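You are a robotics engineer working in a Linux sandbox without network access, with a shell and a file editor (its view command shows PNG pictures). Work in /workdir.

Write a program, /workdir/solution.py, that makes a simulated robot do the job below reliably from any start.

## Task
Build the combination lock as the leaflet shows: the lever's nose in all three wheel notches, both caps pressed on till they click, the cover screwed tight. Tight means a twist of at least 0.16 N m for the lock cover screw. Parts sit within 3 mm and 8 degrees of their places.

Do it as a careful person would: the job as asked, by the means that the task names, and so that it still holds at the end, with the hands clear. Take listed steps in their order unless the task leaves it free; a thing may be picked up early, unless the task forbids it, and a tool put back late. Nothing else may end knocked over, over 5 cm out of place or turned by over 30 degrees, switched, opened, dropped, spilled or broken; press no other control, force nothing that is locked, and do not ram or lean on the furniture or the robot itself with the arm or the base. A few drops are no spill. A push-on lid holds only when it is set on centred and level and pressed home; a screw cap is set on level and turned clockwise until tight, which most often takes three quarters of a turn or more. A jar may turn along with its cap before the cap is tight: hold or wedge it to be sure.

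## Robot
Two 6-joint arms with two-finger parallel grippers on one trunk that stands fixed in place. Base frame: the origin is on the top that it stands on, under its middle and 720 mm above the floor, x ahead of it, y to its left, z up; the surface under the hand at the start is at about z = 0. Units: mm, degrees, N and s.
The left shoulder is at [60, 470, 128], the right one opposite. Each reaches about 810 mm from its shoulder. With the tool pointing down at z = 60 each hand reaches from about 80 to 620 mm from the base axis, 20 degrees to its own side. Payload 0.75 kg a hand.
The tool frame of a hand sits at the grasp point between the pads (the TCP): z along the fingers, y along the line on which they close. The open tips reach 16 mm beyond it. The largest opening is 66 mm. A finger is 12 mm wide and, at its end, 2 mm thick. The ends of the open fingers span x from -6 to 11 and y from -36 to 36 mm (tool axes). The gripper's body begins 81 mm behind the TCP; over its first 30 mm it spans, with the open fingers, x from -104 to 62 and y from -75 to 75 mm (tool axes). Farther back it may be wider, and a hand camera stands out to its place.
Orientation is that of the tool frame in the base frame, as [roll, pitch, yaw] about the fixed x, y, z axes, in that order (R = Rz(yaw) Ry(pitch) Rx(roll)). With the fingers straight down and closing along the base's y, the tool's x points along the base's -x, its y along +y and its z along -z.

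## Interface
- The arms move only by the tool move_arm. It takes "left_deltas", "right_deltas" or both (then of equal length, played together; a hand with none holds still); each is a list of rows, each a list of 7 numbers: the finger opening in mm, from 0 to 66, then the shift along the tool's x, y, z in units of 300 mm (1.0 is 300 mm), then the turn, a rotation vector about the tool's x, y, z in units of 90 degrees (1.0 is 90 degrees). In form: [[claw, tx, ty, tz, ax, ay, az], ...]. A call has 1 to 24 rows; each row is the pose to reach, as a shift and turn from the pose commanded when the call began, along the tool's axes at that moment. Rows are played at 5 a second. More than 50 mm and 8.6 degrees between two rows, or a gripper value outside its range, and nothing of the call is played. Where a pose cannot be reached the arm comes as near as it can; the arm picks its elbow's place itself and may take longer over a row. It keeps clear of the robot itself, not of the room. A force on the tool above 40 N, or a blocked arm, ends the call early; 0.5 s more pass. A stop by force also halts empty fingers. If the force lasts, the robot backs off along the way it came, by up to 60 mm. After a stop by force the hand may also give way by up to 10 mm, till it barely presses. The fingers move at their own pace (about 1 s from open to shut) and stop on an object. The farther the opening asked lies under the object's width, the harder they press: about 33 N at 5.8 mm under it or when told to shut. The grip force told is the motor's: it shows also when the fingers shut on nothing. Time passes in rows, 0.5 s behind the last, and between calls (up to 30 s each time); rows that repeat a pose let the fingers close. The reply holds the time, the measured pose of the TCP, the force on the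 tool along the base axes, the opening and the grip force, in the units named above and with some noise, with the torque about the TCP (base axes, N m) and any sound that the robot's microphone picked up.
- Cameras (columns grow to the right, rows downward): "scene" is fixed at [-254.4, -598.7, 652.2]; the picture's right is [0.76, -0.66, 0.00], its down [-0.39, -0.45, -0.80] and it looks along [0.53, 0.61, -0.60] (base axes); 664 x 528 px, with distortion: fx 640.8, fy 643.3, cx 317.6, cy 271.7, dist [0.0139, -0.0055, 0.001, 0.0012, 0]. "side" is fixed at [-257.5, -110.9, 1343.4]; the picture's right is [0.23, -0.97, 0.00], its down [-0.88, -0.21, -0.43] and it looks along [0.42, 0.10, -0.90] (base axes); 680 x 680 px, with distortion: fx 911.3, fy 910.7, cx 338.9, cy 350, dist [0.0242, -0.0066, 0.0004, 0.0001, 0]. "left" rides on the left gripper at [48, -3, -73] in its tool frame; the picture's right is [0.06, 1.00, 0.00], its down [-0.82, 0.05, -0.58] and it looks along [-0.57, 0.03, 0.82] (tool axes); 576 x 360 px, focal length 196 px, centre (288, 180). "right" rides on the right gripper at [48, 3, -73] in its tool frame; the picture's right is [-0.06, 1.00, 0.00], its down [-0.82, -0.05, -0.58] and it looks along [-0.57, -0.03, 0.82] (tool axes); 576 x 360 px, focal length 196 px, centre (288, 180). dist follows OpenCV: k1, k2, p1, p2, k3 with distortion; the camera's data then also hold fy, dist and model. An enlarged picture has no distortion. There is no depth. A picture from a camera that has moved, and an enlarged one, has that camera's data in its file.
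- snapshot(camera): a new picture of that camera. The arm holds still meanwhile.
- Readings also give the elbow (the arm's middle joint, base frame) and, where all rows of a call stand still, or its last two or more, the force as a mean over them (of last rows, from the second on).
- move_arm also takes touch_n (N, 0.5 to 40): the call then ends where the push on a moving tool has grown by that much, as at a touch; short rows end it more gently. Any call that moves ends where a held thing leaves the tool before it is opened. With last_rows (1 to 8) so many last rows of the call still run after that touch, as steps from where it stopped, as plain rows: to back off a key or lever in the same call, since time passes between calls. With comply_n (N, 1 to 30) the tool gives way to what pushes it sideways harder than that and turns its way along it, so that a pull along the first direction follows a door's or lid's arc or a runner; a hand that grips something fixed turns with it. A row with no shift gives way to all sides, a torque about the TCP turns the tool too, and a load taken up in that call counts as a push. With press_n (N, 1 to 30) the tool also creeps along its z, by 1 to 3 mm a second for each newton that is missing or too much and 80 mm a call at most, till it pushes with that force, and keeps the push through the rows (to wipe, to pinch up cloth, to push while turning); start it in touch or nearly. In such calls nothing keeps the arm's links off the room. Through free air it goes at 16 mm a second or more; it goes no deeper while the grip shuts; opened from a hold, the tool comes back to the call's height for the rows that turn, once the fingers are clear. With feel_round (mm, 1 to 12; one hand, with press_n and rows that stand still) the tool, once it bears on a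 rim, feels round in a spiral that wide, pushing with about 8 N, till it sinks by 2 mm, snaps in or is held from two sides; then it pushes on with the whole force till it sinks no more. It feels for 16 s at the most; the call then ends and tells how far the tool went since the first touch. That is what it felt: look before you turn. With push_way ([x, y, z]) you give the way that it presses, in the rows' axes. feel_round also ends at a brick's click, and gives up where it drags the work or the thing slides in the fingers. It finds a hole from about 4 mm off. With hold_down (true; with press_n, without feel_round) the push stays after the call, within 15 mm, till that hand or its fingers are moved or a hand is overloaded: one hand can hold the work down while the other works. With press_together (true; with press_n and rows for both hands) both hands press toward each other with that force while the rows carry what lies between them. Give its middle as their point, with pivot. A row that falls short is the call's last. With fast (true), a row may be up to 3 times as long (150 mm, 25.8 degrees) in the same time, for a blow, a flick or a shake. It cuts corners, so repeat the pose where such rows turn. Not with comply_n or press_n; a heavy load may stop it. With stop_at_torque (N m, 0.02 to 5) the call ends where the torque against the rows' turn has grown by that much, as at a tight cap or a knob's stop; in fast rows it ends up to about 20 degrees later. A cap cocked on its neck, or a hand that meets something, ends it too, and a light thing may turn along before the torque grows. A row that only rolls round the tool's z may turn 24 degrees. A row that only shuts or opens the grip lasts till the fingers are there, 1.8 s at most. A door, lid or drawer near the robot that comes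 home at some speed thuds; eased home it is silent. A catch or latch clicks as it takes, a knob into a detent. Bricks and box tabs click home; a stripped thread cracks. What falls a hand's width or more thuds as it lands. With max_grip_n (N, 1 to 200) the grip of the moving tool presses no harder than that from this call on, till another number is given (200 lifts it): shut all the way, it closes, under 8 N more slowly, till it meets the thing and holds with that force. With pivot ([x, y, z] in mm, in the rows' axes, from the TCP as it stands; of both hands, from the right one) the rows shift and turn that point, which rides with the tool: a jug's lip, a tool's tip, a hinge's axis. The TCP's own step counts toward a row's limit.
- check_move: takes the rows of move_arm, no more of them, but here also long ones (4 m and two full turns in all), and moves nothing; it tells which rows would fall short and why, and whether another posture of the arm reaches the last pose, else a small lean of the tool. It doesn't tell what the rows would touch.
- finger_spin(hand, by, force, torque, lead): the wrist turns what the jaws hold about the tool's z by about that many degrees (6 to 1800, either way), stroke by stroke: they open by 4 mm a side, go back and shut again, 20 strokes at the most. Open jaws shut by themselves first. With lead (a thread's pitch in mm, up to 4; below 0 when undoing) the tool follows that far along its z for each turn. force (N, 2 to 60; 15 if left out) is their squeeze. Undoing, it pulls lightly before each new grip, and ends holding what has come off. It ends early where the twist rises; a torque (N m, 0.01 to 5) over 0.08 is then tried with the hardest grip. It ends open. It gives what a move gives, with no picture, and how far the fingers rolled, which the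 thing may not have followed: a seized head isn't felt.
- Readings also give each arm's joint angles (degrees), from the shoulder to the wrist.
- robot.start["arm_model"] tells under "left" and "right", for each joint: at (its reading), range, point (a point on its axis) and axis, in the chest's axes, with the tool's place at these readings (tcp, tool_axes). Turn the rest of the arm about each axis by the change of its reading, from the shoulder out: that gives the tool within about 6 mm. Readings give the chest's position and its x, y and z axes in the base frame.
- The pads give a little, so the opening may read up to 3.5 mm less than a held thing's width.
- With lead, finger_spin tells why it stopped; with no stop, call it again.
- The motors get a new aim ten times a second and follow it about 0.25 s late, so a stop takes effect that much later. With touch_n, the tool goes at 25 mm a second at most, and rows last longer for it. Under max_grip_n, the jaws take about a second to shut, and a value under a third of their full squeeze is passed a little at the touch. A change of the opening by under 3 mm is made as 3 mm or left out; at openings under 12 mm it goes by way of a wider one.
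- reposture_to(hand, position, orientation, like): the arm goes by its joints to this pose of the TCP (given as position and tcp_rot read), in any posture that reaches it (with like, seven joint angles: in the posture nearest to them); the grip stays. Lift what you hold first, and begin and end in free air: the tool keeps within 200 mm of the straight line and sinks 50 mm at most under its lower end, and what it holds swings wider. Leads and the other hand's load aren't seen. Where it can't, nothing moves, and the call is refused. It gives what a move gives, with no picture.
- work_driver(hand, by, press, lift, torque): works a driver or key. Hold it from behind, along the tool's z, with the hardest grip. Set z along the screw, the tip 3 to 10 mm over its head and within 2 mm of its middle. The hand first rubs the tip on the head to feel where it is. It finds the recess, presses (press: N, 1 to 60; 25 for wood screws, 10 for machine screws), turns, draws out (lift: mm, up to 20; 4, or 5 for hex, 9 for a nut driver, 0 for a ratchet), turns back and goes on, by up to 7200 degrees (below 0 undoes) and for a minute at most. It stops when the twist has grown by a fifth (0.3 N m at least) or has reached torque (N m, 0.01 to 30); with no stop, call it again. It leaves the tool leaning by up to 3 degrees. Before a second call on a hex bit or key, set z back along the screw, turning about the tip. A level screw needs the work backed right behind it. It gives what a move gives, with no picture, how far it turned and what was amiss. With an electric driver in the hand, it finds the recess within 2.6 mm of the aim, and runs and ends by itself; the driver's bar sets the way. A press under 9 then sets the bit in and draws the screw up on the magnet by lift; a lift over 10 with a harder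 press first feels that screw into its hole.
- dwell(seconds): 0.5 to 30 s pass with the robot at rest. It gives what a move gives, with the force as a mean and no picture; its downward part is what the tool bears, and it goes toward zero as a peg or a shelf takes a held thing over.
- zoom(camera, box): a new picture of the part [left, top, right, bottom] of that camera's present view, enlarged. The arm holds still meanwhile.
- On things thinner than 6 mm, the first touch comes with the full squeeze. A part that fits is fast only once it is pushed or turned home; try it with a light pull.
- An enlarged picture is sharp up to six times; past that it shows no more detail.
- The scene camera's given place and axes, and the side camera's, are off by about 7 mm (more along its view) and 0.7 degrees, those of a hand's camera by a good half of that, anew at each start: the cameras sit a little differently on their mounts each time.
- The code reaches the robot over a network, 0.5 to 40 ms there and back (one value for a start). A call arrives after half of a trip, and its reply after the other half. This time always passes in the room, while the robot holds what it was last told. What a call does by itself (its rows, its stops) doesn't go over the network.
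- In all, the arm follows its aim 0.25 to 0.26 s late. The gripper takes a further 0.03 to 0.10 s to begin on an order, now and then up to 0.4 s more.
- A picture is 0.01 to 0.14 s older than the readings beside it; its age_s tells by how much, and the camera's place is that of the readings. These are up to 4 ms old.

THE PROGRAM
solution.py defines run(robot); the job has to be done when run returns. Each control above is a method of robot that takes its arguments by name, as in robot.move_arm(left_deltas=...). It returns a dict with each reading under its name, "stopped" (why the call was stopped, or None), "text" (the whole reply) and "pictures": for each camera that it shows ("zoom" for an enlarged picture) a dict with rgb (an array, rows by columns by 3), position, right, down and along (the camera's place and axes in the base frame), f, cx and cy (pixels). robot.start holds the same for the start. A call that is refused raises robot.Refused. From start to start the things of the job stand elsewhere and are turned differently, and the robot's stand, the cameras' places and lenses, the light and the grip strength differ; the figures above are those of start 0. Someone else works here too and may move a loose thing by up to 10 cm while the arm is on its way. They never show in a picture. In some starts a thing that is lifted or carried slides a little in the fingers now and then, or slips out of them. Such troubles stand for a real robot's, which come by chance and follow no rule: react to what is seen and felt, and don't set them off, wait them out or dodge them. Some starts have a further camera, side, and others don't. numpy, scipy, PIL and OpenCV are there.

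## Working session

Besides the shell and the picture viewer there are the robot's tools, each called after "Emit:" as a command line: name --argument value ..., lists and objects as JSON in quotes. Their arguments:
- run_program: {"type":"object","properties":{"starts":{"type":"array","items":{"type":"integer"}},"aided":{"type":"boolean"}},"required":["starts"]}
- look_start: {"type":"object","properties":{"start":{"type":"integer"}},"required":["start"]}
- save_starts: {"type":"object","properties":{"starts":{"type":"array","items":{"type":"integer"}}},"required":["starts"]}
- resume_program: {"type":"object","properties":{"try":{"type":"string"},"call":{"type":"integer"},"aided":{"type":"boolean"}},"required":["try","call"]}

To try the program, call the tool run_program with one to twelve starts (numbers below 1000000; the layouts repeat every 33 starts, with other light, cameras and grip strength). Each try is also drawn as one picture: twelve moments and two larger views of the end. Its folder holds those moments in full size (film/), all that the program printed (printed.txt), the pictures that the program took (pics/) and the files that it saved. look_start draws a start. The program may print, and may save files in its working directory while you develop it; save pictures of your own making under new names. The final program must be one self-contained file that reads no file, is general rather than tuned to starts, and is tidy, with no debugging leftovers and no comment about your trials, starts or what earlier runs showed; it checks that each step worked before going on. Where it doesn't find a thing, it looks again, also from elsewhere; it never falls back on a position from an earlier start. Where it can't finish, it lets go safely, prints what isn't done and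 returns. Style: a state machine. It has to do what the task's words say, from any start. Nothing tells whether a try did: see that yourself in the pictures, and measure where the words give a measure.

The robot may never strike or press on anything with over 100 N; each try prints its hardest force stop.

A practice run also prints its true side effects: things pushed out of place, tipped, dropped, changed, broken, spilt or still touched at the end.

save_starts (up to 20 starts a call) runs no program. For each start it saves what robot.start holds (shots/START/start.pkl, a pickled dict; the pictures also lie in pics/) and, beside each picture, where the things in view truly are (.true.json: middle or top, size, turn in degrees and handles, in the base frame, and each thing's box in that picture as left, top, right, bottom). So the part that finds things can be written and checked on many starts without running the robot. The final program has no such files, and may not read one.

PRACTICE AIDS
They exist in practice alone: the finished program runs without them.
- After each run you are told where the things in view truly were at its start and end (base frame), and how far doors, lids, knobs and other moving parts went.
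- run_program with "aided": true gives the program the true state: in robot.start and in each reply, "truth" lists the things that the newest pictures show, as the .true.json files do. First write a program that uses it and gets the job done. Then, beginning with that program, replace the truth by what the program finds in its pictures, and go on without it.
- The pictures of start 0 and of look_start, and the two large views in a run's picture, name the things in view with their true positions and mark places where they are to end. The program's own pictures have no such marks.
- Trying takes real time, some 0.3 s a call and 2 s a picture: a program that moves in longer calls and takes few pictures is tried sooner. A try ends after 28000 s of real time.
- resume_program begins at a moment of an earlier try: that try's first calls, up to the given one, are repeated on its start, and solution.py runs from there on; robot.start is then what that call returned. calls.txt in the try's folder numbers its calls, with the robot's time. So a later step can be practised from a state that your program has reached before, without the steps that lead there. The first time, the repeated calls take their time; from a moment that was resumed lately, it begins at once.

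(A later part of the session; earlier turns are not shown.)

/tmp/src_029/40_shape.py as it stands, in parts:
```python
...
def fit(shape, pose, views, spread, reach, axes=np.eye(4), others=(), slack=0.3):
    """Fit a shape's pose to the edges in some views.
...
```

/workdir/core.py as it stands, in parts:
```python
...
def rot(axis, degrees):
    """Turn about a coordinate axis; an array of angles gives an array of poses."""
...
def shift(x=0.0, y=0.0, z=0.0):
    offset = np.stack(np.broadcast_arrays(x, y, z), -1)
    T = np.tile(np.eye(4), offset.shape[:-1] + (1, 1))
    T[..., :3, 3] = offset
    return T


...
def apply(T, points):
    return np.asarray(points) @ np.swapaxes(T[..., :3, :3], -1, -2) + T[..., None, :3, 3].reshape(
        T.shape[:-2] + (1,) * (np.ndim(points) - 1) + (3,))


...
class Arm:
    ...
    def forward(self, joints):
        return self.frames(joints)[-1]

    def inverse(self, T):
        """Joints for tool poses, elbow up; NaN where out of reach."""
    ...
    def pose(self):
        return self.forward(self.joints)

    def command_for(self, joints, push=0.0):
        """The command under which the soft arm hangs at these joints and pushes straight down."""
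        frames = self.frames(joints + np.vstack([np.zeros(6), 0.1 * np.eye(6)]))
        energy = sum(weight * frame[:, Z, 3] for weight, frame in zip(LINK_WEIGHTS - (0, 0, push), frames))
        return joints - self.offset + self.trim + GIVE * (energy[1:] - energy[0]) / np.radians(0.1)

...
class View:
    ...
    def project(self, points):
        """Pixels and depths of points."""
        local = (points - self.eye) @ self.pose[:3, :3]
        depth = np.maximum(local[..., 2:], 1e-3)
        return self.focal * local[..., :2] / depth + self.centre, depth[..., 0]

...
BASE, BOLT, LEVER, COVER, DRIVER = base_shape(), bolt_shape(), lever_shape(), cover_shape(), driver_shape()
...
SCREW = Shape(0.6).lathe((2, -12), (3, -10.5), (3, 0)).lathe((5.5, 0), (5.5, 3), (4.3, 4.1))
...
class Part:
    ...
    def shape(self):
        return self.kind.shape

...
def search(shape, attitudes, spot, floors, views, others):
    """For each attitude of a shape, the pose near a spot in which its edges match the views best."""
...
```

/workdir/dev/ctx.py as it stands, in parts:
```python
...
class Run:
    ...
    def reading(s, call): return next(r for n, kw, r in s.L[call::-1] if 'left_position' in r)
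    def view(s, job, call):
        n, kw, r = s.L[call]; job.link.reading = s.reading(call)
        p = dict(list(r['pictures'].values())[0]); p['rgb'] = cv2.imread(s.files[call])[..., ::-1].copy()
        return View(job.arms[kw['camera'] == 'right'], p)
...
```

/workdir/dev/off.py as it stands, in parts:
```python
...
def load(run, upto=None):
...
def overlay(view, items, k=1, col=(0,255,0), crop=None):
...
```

View /tmp/m.jpg

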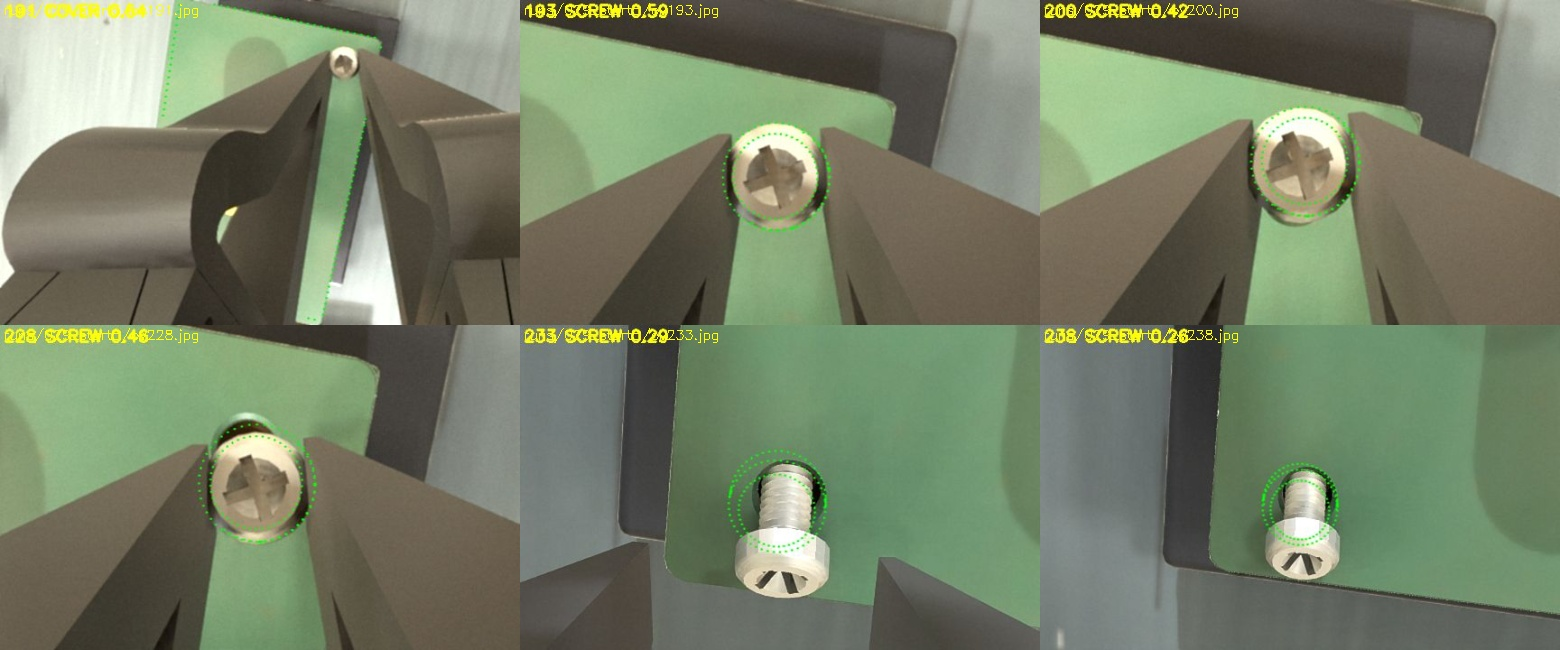

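```bash
cd /workdir && cat > /tmp/a3.py <<'E'
import re,glob,sys
for d in sorted(glob.glob('runs/028_*')+glob.glob('runs/029_*')):
    cur=None; out=[]
    for l in open(d+'/notes.txt'):
        m=re.search(r'== (\w+) (.*?) call',l)
        if m: st,part=m.groups()
        if 'PLAN' in l and 'final' in l: plan=re.sub(r'\s+',' ',l.split('PLAN')[1])
        if m and st=='align':
            cur=[part,plan,[]]; out.append(cur)
        if cur and not m and st in('enter','push_in'):
            if ' land ' in l:
                v=[float(x) for x in re.search(r'land \[(.*?)\]',l).group(1).split()]; cur[2].append('L%.1f/%.0f'%((v[0]**2+v[1]**2)**.5,v[2]))
            if ' push ' in l:
                v=[float(x) for x in re.search(r'push \S+ \d+ \[(.*?)\]',l).group(1).split()]; cur[2].append('P%.1f/%.1f'%((v[0]**2+v[1]**2)**.5,v[2]))
        if cur and 'PECK' in l: cur[2].append('|')
    for part,plan,ev in out:
        if part.startswith('screw') or '|' in ev:
            j=re.findall(r'\[(.*?)\]',plan); print(d[7:].replace('_start','.'),part,plan.split(' final')[0].split()[-2][0],'t'+j[0].split()[-1],j[2].replace('.',''),' '.join(ev)[:150])
E
python3 /tmp/a3.py
```

```text
8.1 lever r t0  66 44 56 -0 80 -24 L2.7/-0 L1.1/-2 L1.2/3 L1.4/2 P1.2/6.2 | L1.1/2 L1.4/0 L0.8/-2 L0.5/-2 P0.4/6.0 | L0.5/-1 L0.1/0 P1.1/6.1 | L0.7/2 L0.6/1 L2.0/-1 L0.4/-2 P1.0/6.0 | L
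8.1 screw 1 r t25 57 31 73 25 79 81 L0.1/1 P0.3/-0.1 P0.6/-0.8 P0.3/-0.3 P0.2/1.6 P0.3/4.5
8.1 screw 2 r t25  63 42 53 13 63 149 L1.4/4 L1.1/-4 L1.3/-2 L1.0/4 P1.5/3.6 | L0.2/-3 L0.7/-2 L0.5/-2 L0.6/4 P1.1/1.5 P0.5/1.1 P0.5/3.1 P0.1/4.8 P0.2/4.0
8.16 screw 1 l t25  69 10 105 -20 81 -46 L0.1/1 P0.4/1.4 P1.2/2.2 P1.2/5.1
8.16 screw 2 l t25  46 7 110 -17 82 -39 L1.0/0 L1.3/-1 L0.6/-1 P1.1/0.1 P1.2/2.4 P1.1/5.4
8.19 post cap r t15  64 43 53 10 73 137 L1.0/-1 L2.9/-2 L0.6/3 L0.9/2 P0.8/3.9 | L1.5/-2 L1.5/-1 L0.7/2 L1.3/1 P1.8/1.0
8.19 screw 1 l t35  82 34 71 -35 82 -75 L0.3/2 L0.6/-1 L1.6/-1 L0.9/1 P0.6/1.0 P0.9/1.2 P1.0/4.1 P1.0/6.9
8.19 screw 1 r t30 55 34 70 30 81 78 L0.6/2 L0.5/1 L1.7/2 L0.7/1 P0.4/9.2 | L2.1/2 L1.4/2 L0.9/2 L4.0/-2 P2.9/5.7 | L5.8/-1 L3.1/-3 L1.6/-1 L0.9/-3 P0.8/2.7 P0.7/5.0
8.20 screw 1 r t25 57 32 71 25 79 81 L0.3/-1 L0.8/1 L0.8/1 L1.0/-2 P1.1/0.9 P1.0/3.0 P1.0/5.9
8.20 screw 2 r t30  73 43 54 -23 62 -130 L1.3/1 L0.7/0 P0.5/0.0 P1.0/2.0 P0.9/4.9 P0.9/7.8
8.22 lever r t0  66 44 55 -0 81 -23 L1.5/-1 L1.0/-0 L1.1/-1 L0.4/2 P0.9/6.2 | L0.3/-1 L0.3/-1 P0.5/6.2 | L0.6/0 P0.4/1.4
8.22 spring r t15 58 49 46 15 85 87 L0.3/-2 L0.5/0 P0.8/3.4 | L1.3/4 L0.6/-2 L2.0/-1 L0.2/-0 P1.0/4.0 | L0.9/1 L0.4/1 L0.8/2 L0.7/-3 P1.8/0.5
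8.22 screw 1 r t25 57 32 72 25 79 82 L0.9/-2 L0.5/0 P1.3/2.7 P1.5/1.4 P1.6/4.3 P1.6/7.2
8.22 screw 2 l t30  69 27 82 -27 85 -60 L0.4/0 P0.7/0.8 P1.8/2.2 P1.9/5.1
8.3 spacer 3 l t10 61 30 77 0 83 1 L0.7/-1 L0.8/1 L0.3/0 P0.6/5.0 | L0.6/0 P0.9/5.2 | L0.6/-1 P0.1/0.6
8.3 bolt r t15  61 25 91 9 51 146 L0.3/0 P2.9/7.4 | L0.4/0 P3.2/7.5 | L0.2/-0 P1.4/7.7 | L1.1/0 L0.6/1 P3.1/7.3 | L1.0/-0 L0.7/-0 P3.0/7.6 | L0.5/0 P3.0/7.4 | L0.7/-0 P1.2/7.4
8.3 spring l t10 58 39 64 7 84 42 L1.3/-1 L0.3/1 P0.1/3.9 | L0.9/1 L0.6/-0 P0.5/3.6 | L1.1/-2 L0.6/1 L0.7/1 L0.2/0 P0.7/0.7
8.3 plunger r t20 57 44 56 20 77 98 L0.9/-4 L0.6/0 P0.8/3.6 | L0.2/2 L0.2/2 L0.8/-1 L0.9/3 P1.1/1.6
8.3 cover l t10 59 29 73 9 83 58 L2.7/-6 L1.8/2 L0.4/2 L1.2/2 P1.2/3.8 | L0.7/1 L0.4/3 L0.6/4 L0.9/-2 P3.3/2.9
8.8 post cap r t10  76 40 57 -7 76 -133 L0.5/-4 L1.3/1 L0.2/2 L0.6/2 P1.0/3.4 | L0.6/0 P1.8/3.6 | L0.2/1 P1.0/-0.8
8.8 screw 1 r t30 61 32 73 29 84 70 L0.5/1 P0.8/1.2 P0.8/4.0 P0.8/7.0
8.8 screw 2 r t30  79 39 61 -25 62 -123 L0.3/0 P0.9/1.2 P1.2/1.0 P1.2/3.8 P1.2/6.8
8.9 post cap r t15  64 41 56 10 72 136 L0.6/1 L0.9/1 L1.1/-3 L1.2/2 P1.1/5.1 | L0.4/-1 L1.2/3 L0.4/-2 L0.8/-2 P1.2/1.1
8.9 lever r t0  66 43 56 -0 80 -24 L1.6/4 L1.9/-5 L0.1/3 L0.9/1 P1.4/9.4 | L1.5/2 L1.9/2 L1.9/2 L0.3/2 P0.9/9.3 | L1.5/-3 L2.6/2 L1.2/1 L1.7/-2 P1.4/-0.8
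8.9 screw 1 r t25 57 32 72 25 79 81 L2.1/2 L1.0/0 L0.5/-0 P0.4/-0.1 P0.5/2.9 P0.5/5.8
8.9 screw 2 r t30  73 41 56 -23 61 -131 L0.5/1 L1.3/-2 L0.4/-0 P2.1/5.6 | L0.2/0 P0.5/1.8 P0.6/4.8 P0.7/7.7
9.10 spacer 1 l t10  63 32 77 -2 81 -13 L0.4/-1 P0.3/3.1 | L0.9/-0 L0.5/1 L0.4/-0 P0.4/2.9
9.10 lever r t0  67 43 57 -0 80 -22 L0.7/0 P0.8/3.0 | L1.8/4 L0.5/2 L0.4/0 P1.3/-1.4
9.10 lever cap r t10 62 40 58 10 81 92 L0.5/-1 P1.1/4.9 | L0.4/1 L0.6/-1 P1.6/5.2 | L0.5/1 L0.3/0 P0.9/1.1
9.10 screw 1 r t25 58 31 74 25 78 83 L1.9/-0 L2.0/1 L0.6/-1 L0.7/-2 P0.9/0.9 P0.9/2.8 P1.0/5.8
9.10 screw 2 r t30  60 42 56 23 62 128 L1.6/2 L0.7/1 L1.6/1 L0.5/-1 P0.1/1.3 P0.0/4.3 P0.1/7.2
9.11 screw 1 r t25 58 31 73 26 78 81 L0.4/1 P0.5/0.8 P0.6/3.2 P0.7/5.9
9.11 screw 2 l t25  68 25 84 -23 82 -62 L0.4/1 P1.4/-0.4 P1.4/2.4 P1.5/5.3
9.16 screw 1 l t25  44 12 102 17 84 39 L1.3/-0 L0.6/-0 P1.3/-0.5 P1.4/2.0 P1.3/5.0
9.16 screw 2 l t25  46 7 111 -17 81 -39 L0.1/-0 P0.5/-0.4 P0.5/2.5 P0.5/5.4
9.19 screw 1 l t35  82 34 71 -35 82 -75 L0.6/1 P1.3/-1.1 P0.9/2.0 P0.9/4.9
9.19 screw 2 r t30  61 39 60 17 55 144 L1.3/1 L1.2/-0 L1.1/-4 L1.3/-0 P0.5/2.1 P0.7/3.2 P1.2/4.4 P1.2/7.3
9.4 post cap r t15  64 40 59 10 70 137 L1.1/-5 L0.6/3 L0.4/1 L0.8/2 P0.7/4.2 | L0.1/1 P1.1/0.2
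9.4 lever r t0  66 42 58 0 80 -23 L1.2/0 L0.9/-3 L2.6/-4 L1.2/0 P1.0/6.9 | L0.9/4 L0.7/0 P0.8/7.0 | L1.3/-3 L2.0/-2 L1.7/4 L0.8/-1 P0.2/-1.7
9.4 lever cap r t5 63 40 58 5 81 93 L1.9/-1 L2.0/1 L0.4/-6 L1.5/2 P0.5/5.2 | L0.9/1 L1.7/-0 L0.8/-1 L1.2/-2 P1.6/2.0
9.4 cover l t10  66 23 83 -9 70 -112 L1.6/-3 L0.5/5 L0.6/6 L0.6/1 P0.3/3.7 | L1.4/3 L1.4/-2 L1.5/-2 L0.9/0 P0.8/0.8
9.4 screw 1 r t40  83 33 74 -40 82 -71 L0.8/-1 L1.4/1 L1.0/-1 L1.4/0 P2.1/5.2 | L2.3/1 L0.6/-1 L1.5/-1 L0.8/1 P0.3/5.4 | L0.7/-1 L0.7/2 L1.1/-1 L0.8/-1 P0.4/0.5 P0.8/2.7 P0.8/5.6
9.4 screw 2 r t30  73 41 57 -23 61 -128 L0.8/2 L1.2/2 L0.9/2 L0.5/-2 P2.2/0.3 P2.1/3.1 P2.2/6.1
9.5 post cap r t15  65 40 57 9 71 138 L0.6/-3 L0.9/4 L1.1/3 L1.4/-1 P1.3/4.5 | L0.9/-4 L0.6/5 L0.8/4 L1.1/-1 P1.4/-0.1
9.5 plunger r t10  67 39 63 -7 70 -141 L1.0/-1 L0.4/2 L0.7/-3 L0.8/2 P1.1/4.3 | L1.3/0 L1.7/2 L2.6/1 L2.2/-3 P1.5/0.7
9.5 screw 1 r t25 58 30 74 25 78 82 L2.1/-1 L2.3/0 L0.3/0 P0.9/1.8 P1.0/4.7 P1.7/7.2
9.5 screw 2 r t30  60 42 55 23 63 128 L1.1/1 L1.5/-5 L2.0/-4 L2.5/1 P2.7/5.4 | L2.0/-2 L1.1/-3 L2.7/-6 L1.0/7 P0.4/5.6 | L1.8/6 L0.7/-0 P1.5/5.0 | L1.2/-5 L0.6/-0 P1.5/4.7 | L0.7/6 L0.8/1 
9.6 post cap r t15  64 41 57 10 71 137 L0.7/-1 L0.4/4 L0.3/-2 L0.5/-2 P0.7/3.8 | L1.4/4 L0.3/-2 L0.9/3 L0.3/-0 P1.4/2.5
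9.6 lever r t0  67 43 57 -0 80 -23 L0.7/1 L1.4/-7 L0.6/-1 L0.2/-1 P0.2/4.3 | L2.0/7 L1.8/-3 L2.4/3 L1.6/-1 P1.6/7.5 | L3.7/-1 L2.9/2 L1.9/1 L1.1/-1 P0.6/0.4
9.6 screw 1 r t30  81 32 73 -30 80 -77 L0.3/1 P0.8/0.2 P0.8/3.0 P1.0/6.0
9.6 screw 2 l t25  67 26 82 -23 83 -63 L0.7/-2 L1.3/1 L2.0/-1 L0.7/-0 P0.8/0.9 P1.2/2.3 P1.2/5.2
9.7 lever cap r t25  74 46 52 -14 61 -147 L1.2/2 L0.9/-4 L0.7/-2 L0.5/-1 P0.4/3.8 | L0.3/2 L0.9/3 L0.7/-0 P0.7/1.1
9.7 screw 1 r t25  79 39 59 -20 66 -126 L0.4/1 P1.3/0.1 P1.6/2.8 P1.5/5.8
9.7 screw 2 l t30  62 16 100 -25 82 -51 L0.1/-0 P0.4/0.5 P0.9/1.2 P0.7/4.0 P0.7/6.8
9.9 spacer 1 l t10  62 32 77 -3 81 -12 L0.7/1 P1.2/3.5 | L0.8/-0 L1.3/-1 L0.8/0 L0.5/1 P0.4/3.3 | L1.1/-1 L0.7/0 P0.7/0.8
9.9 post cap r t15  64 41 56 11 72 136 L1.3/-0 L0.3/-0 P1.1/3.9 | L1.2/0 L0.2/-2 L0.7/-2 L2.2/-3 P1.6/2.8
9.9 screw 1 r t30 55 32 73 31 80 78 L2.2/2 L0.9/-0 L1.1/-0 L0.3/-0 P0.8/0.2 P0.9/3.0 P0.9/6.0
9.9 screw 2 r t30  73 42 55 -23 62 -130 L0.8/3 L1.2/-2 L0.5/-1 L0.6/-3 P0.7/0.8 P0.8/3.4 P0.8/6.4
```

```bash
cd /workdir && cat > /tmp/a4.py <<'E'
import re,glob,sys,pickle,numpy as np
np.set_printoptions(precision=2,suppress=True,linewidth=160)
rows=[];creep=[]
for d in sorted(glob.glob('runs/028_*')+glob.glob('runs/029_*')):
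    L=pickle.load(open(d+'/log.pkl','rb')); prev=None; st=None;k=0
    for l in open(d+'/notes.txt'):
        m=re.search(r'== (\w+) (.*?) call',l)
        if m: st,part=m.groups(); prev=None
        m=re.match(r'\[(\d+)\]\s+land \[(.*?)\] \[(.*?)\]',l)
        if m:
            c=int(m.group(1)); e=np.array(m.group(3).split(),float); p=np.array(m.group(2).split(),float)
            n,kw,r=L[c]; side='left' if 'left_deltas' in kw else 'right'; q=np.delete(r[side+'_joint angles'],2)
            if prev is not None and prev[0]==c-1 and st in('enter','grasp'):
                k+=1; g=0.8 if k==1 else 0.5
                rows.append((q[1],q[2],st=='enter',*(e-(prev[1]-np.clip(g*prev[1],-1,1))),*p))
            else: k=0
            prev=(c,e)
            if c+1<len(L) and L[c+1][0] in('zoom','snapshot') and side+'_position' in L[c+1][2]:
                creep.append((q[1],*(np.array(L[c+1][2][side+'_position'])-r[side+'_position']),L[c+1][2]['t']-r['t']))
R=np.array(rows);C=np.array(creep); print(len(R),len(C))
for a,b in((-20,15),(15,28),(28,35),(35,39),(39,43),(43,70)):
    s=(R[:,0]>=a)&(R[:,0]<b); print(a,b,s.sum(),R[s,3:9].std(0),'pos',R[s,9:].std(0))
    if len(C):
        s=(C[:,0]>=a)&(C[:,0]<b); print('    creep',s.sum(),C[s,1:].mean(0),C[s,1:].std(0))
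E
./py -W ignore /tmp/a4.py
```

```text
722 0
-20 15 67 [0.11 0.17 0.2  0.18 0.18 0.26] pos [0.68 0.67 0.61]
15 28 97 [0.11 0.2  0.3  0.25 0.29 0.29] pos [0.87 0.6  1.61]
28 35 230 [0.12 0.2  0.34 0.17 0.27 0.21] pos [0.8  0.68 1.32]
35 39 60 [0.13 0.2  0.35 0.19 0.31 0.18] pos [0.82 0.61 1.68]
39 43 191 [0.11 0.17 0.53 0.16 0.4  0.22] pos [0.84 0.83 2.27]
43 70 77 [0.1  0.18 0.58 0.2  0.44 0.24] pos [0.72 0.79 2.42]
```

```bash
cd /workdir && cat > /tmp/a5.py <<'E'
from dev.ctx import *
R=Run('029_start5'); job=R.job(653); a=job.arms[1]
for q in ([64,42,56,10,72,137],[60,42,55,23,63,128],[66,44,56,0,80,-24],[58,31,74,25,78,82],[62,31,79,0,80,0],[46,7,111,-17,81,-39],[58,49,46,15,85,87]):
    T=a.forward(np.array(q,float)); print(q,(np.array(q)-a.inverse(shift(z=14)@T)).round(2), (a.command_for(np.array(q,float))-q+a.offset-a.trim).round(2))
for c in range(653,667):
    n,kw,r=R.L[c]
    print(c,n,len(kw.get('right_deltas',[])),r.get('t'),r.get('right_joint angles'),r.get('right_position'),r.get('right_wrist_force'),r.get('right_torque'))
E
./py -W ignore /tmp/a5.py
```

```text
[64, 42, 56, 10, 72, 137] [-0.01  0.47  1.84  0.12 -2.27 -0.43] [ 0.01 -1.33 -0.6   0.04 -0.04  0.  ]
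[60, 42, 55, 23, 63, 128] [-0.01  0.41  1.94  0.45 -2.16 -1.02] [ 0.01 -1.38 -0.65  0.08 -0.07  0.  ]
[66, 44, 56, 0, 80, -24] [-0.01  0.6   1.6   0.   -2.2  -0.01] [ 0.01 -1.31 -0.56  0.    0.    0.  ]
[58, 31, 74, 25, 78, 82] [-0.01  0.73  1.51  0.18 -2.03 -0.98] [ 0.01 -1.16 -0.54  0.1   0.02 -0.  ]
[62, 31, 79, 0, 80, 0] [-0.02  0.94  1.22 -0.   -2.15 -0.01] [ 0.01 -1.1  -0.49  0.    0.04  0.  ]
[46, 7, 111, -17, 81, -39] [-0.02  1.21  1.36 -0.11 -2.47  0.74] [ 0.   -0.72 -0.43 -0.06  0.08 -0.  ]
[58, 49, 46, 15, 85, 87] [-0.01  0.34  2.04  0.04 -2.29 -0.63] [ 0.01 -1.36 -0.57  0.06  0.   -0.  ]
653 zoom 0 None None None None None
654 move_arm 7 1256.0 [60.8, 42.7, 0.0, 52.4, 20.7, 62.0, 132.4] [310.4, 105.5, 108.8] [1.6, 2.2, 3.9] [-0.05, 0.17, -0.02]
655 move_arm 7 1257.9 [60.8, 42.7, 0.0, 53.3, 20.7, 61.7, 132.1] [309.3, 103.7, 103.1] [3.6, 5.8, 1.8] [-0.07, 0.07, -0.07]
656 move_arm 7 1259.9 [60.7, 42.6, 0.0, 53.2, 20.7, 62.1, 132.1] [310.0, 102.5, 104.0] [2.8, 7.0, 2.1] [-0.16, 0.03, -0.02]
657 move_arm 7 1261.8 [60.9, 42.2, 0.0, 52.8, 20.2, 62.6, 132.5] [308.8, 102.8, 109.5] [-5.8, -11.0, 0.3] [0.07, -0.02, -0.15]
658 move_arm 4 1263.2 [60.9, 42.5, 0.0, 53.5, 21.1, 60.4, 131.6] [310.1, 107.0, 105.7] [2.3, 4.0, 7.2] [-0.16, 0.11, 0.02]
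659 move_arm 4 1264.5 [60.9, 42.5, 0.0, 50.4, 19.9, 63.9, 132.9] [310.8, 106.0, 121.1] [-3.4, -5.2, -3.6] [0.12, -0.08, 0.09]
660 zoom 0 None None None None None
661 zoom 0 None None None None None
662 move_arm 7 1266.9 [60.5, 42.5, 0.0, 52.2, 20.8, 62.3, 131.8] [312.9, 104.6, 112.6] [1.6, 3.2, 1.7] [-0.01, 0.11, -0.1]
663 move_arm 7 1268.9 [60.5, 42.1, 0.0, 53.2, 20.9, 61.7, 131.2] [312.8, 103.2, 110.8] [4.6, 8.7, 1.7] [-0.18, 0.02, -0.03]
664 move_arm 7 1270.8 [60.4, 41.6, 0.0, 54.5, 21.0, 61.2, 131.1] [311.7, 100.2, 108.2] [7.3, 11.2, 1.1] [-0.15, 0.06, -0.04]
665 move_arm 7 1272.8 [60.6, 41.5, 0.0, 52.4, 20.8, 62.5, 131.6] [311.5, 104.0, 121.2] [3.4, 4.4, 2.9] [-0.16, 0.03, -0.05]
666 move_arm 4 1274.1 [60.5, 41.6, 0.0, 54.0, 20.9, 60.9, 131.2] [312.0, 103.2, 111.8] [-0.5, -0.5, 2.2] [-0.11, 0.12, -0.05]
```

```bash
cd /workdir && cat > /tmp/a6.py <<'E'
from dev.ctx import *
R=Run('029_start5'); job=R.job(700); print(R.states[-8:])
lid=[p for p in job.bench.parts if p.kind is cover][0]
print([ (c,R.L[c][0]) for c in range(702,707)])
vs=[R.view(job,c) for c in (704,705)]
job.link.reading=R.reading(705)
held=vs[0].tool@job.gripped
others=job.others+[(SCREW,held)]
for v in vs: v.gap=13
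found=fit(COVER,lid.pose,vs[::-1],(6,6,.05,.002,.002,.6),6,others=others,slack=.05)
found=fit(COVER,found.pose,vs[::-1],(2,2,.05,.002,.002,.6),2,others=others,slack=.05)
print(found.pose[:3,3],lid.pose[:3,3],found.seen,found.score)
ims=[overlay(v,[(COVER,found.pose)]) for v in vs]
for v,im in zip(vs,ims):
    ring=apply(found.pose,np.c_[3.4*rot(Z,np.arange(0,360,15))[:,:2,0]+(-56,32),np.full(24,62)])
    for p in v.project(ring)[0]: cv2.circle(im,tuple((p*16).astype(int)),20,(0,0,255),-1,cv2.LINE_AA,4)
    for p in v.project(apply(held,[(0,0,-12),(0,0,4)]))[0]: cv2.circle(im,tuple((p*16).astype(int)),30,(255,0,0),-1,cv2.LINE_AA,4)
cv2.imwrite('/tmp/m.jpg',np.hstack([cv2.resize(i,None,fx=800/i.shape[1],fy=500/i.shape[0]) for i in ims]))
print([i.shape for i in ims])
E
./py -W ignore /tmp/a6.py; sed -n 135,240p src/40_shape.py
```

```text
[705, 714, 719, 721, 723, 820, 830, 839]
[(702, 'move_arm'), (703, 'move_arm'), (704, 'zoom'), (705, 'zoom'), (706, 'move_arm')]
[275.83  48.25  22.08] [276.06  47.55  22.08] 99 0.5988462435740611
[(360, 576, 3), (360, 576, 3)]
    points, tangents = shape.outline(eye)
    keep = view.inside(view.project(apply(pose, points))[0], 4)
    keep[keep] = ~shape.hides(points[keep], eye, -0.08)
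    points, tangents = apply(pose, points[keep]), tangents[keep] @ pose[:3, :3].T
    keep = np.ones(len(points), bool)
    for other, place in [*others, view.fingers]:
        if other is not shape:
            keep[keep] = ~other.hides(apply(inv(place), points[keep]), apply(inv(place), view.eye), 0.4)
    pixels, depth = view.project(points[keep])
    along = view.project(points[keep] + 0.1 * tangents[keep])[0] - pixels
    return points[keep], pixels, unit(along)[:, ::-1] * [1, -1], view.focal / depth


@lru_cache(maxsize=12)
def log_picture(view, level):
    if level:
        return cv2.pyrDown(log_picture(view, level - 1))
    return cv2.GaussianBlur(np.log(view.rgb.astype(np.float32) + 15), (0, 0), 0.8)


def sample(image, pixels):
    flat = pixels.reshape(len(pixels), -1, 2).astype(np.float32)
    values = cv2.remap(image, flat, None, cv2.INTER_LINEAR, borderMode=cv2.BORDER_REPLICATE)
    return values.reshape(pixels.shape[:-1] + image.shape[2:])


def edge_strength(across, along):
    """0 to 1, from the changes of log colour across and along an expected edge."""
    contrast = np.maximum(np.sqrt(np.maximum((across ** 2).sum(-1) - 3 * (along ** 2).sum(-1), 0)) - 0.015, 0)
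    return contrast / (contrast + 0.1)


def find_edges(view, pixels, normals, reach):
    """Offsets along the normals to edges within about `reach` pixels, and how strong these are."""
    level = int(np.clip(np.ceil(np.log2(np.median(reach) / 3.2)), 0, 4))
    taps = np.arange(-10, 11)
    tangents = normals[:, ::-1] * [-1, 1]
    spots = (pixels[:, None, None] / 2 ** level + taps[:, None, None] * normals[:, None, None]
             + np.array([-1, 0, 1])[:, None] * tangents[:, None, None])
    strip = sample(log_picture(view, level), spots)
    strength = edge_strength((strip[:, 2:] - strip[:, :-2]).mean(2), strip[:, 1:-1, 2] - strip[:, 1:-1, 0])
    before, peak, after = strength[:, :-2], strength[:, 1:-1], strength[:, 2:]
    offset = (taps[2:-2] + (before - after) / np.minimum(2 * (before + after - 2 * peak), -1e-6)) * 2 ** level
    weight = np.where((peak > before) & (peak >= after), peak * np.exp(-0.5 * (offset / reach[:, None]) ** 2), 0)
    return (weight ** 2 * offset).sum(1) / ((weight ** 2).sum(1) + 1e-9), weight.max(1)


@dataclass
class Fit:
    pose: np.ndarray
    score: float = 0.0
    seen: int = 0


def fit(shape, pose, views, spread, reach, axes=np.eye(4), others=(), slack=0.3):
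    """Fit a shape's pose to the edges in some views.

    `spread` is how far each shift and turn along `axes` may go, `reach` how far off the edges may be
    at first, and `slack` how far the views may disagree. The score is the share of edges found.
    """
    frame = make_pose(apply(pose, shape.middle), axes[:3, :3])
    state = np.zeros(6 + 2 * len(views))
    stiffness = 1 / np.r_[spread, np.full(2 * len(views), slack if len(views) > 1 else 1e-3)] ** 2
    for blur in np.geomspace(reach, 0.3, 4 + int(2 * np.log2(max(reach / 0.3, 1)))).tolist() + [0.3]:
        placed = frame @ small_pose(state[:6]) @ inv(frame) @ pose
        normal, pull, found = np.diag(stiffness), -stiffness * state, []
        for i, view in enumerate(views):
            points, pixels, normals, scale = seen_edges(shape, placed, view, others)
            if len(points) < 6:
                continue
            drift = slice(6 + 2 * i, 8 + 2 * i)
            width = np.hypot(blur * scale, 0.8)
            offset, strength = find_edges(view, pixels + scale[:, None] * state[drift], normals, width)
            lean = ((pixels - view.centre) * normals).sum(1) / view.focal
            push = np.c_[normals, -lean] @ view.pose[:3, :3].T @ frame[:3, :3]
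            slopes = np.zeros((len(points), len(state)))
            slopes[:, :3], slopes[:, drift] = push, normals
            slopes[:, 3:6] = np.radians(np.cross(apply(inv(frame), points) - state[:3], push))
            weight = strength * (scale / width) ** 2 * min(1.0, 60 / len(points))
            normal += slopes.T @ (weight[:, None] * slopes)
            pull += slopes.T @ (weight * offset / scale)
            found.append(strength)
        state += np.linalg.solve(normal, pull)
    found = np.concatenate(found + [np.zeros(1)])
    return Fit(frame @ small_pose(state[:6]) @ inv(frame) @ pose, float(found.mean()), len(found) - 1)


def centre_on_fingers(arm, views):
    """Correct the place of a hand camera by where it sees its own fingertips."""
    own = [view for view in views if view.arm is arm]
    fits = [fit(*view.fingers, [view], [2] * 3 + [0.01] * 3, 2.0) for view in own]
    error = np.median([apply(inv(view.tool), found.pose[:3, 3]) for view, found in zip(own, fits)], 0)
    arm.mount = shift(*-error) @ arm.mount
    for view in own:
        view.update()


def calibrate(arms, views):
    """Find the joint offsets and camera mounts; gives the median error in pixels."""
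    tracks = feature_tracks(views)
    adjust_bundle(arms, views, tracks, np.geomspace(40, 0.6, 13).tolist() + [0.6] * 3, [2, 2] + [0.01] * 4, 6.0)
    for arm in arms:
        centre_on_fingers(arm, views)
    return adjust_bundle(arms, views, tracks, [1.5, 1] + [0.6] * 6, [2, 2, 1.2, 0.25, 0.25, 0.01], 0.1)
```

View /tmp/m.jpg

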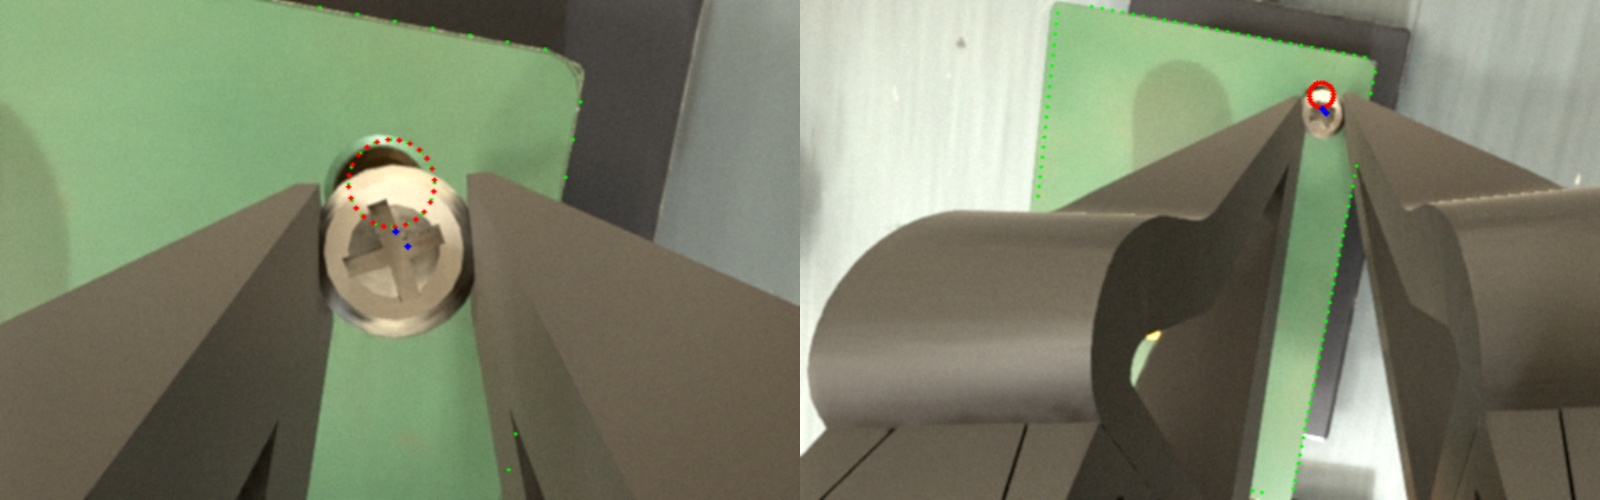

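```bash
cd /workdir && cat > /tmp/a7.py <<'E'
from dev.ctx import *
import re
items=[]
for d in sorted(glob.glob('runs/028_*')+glob.glob('runs/029_*')):
    R=Run(d[5:]); part=None; 
    for n,l in R.notes:
        m=re.search(r'== (\w+) (.*?) call',l)
        if m: st,part=m.groups()
        if l.startswith('HELD') and part.startswith('screw'):
            job=R.job(n); 
            v=R.view(job,n-1)
            items.append((d[7:].replace('_start','.'),n,st,v.rgb,dict(tool=v.tool),l))
pickle.dump(items,open('/tmp/held.pkl','wb'))
tiles=[]
for name,n,st,rgb,_,l in items:
    im=cv2.resize(rgb[100:270,203:373,::-1],(170,170)); cv2.putText(im,f'{name} {n} {st[0]}',(2,12),0,.45,(0,255,255),1); tiles.append(im)
while len(tiles)%9: tiles.append(tiles[0]*0)
cv2.imwrite('/tmp/m.png',np.vstack([np.hstack(tiles[i:i+9]) for i in range(0,len(tiles),9)])); print(len(items))
E
./py -W ignore /tmp/a7.py
```

```text
45
```

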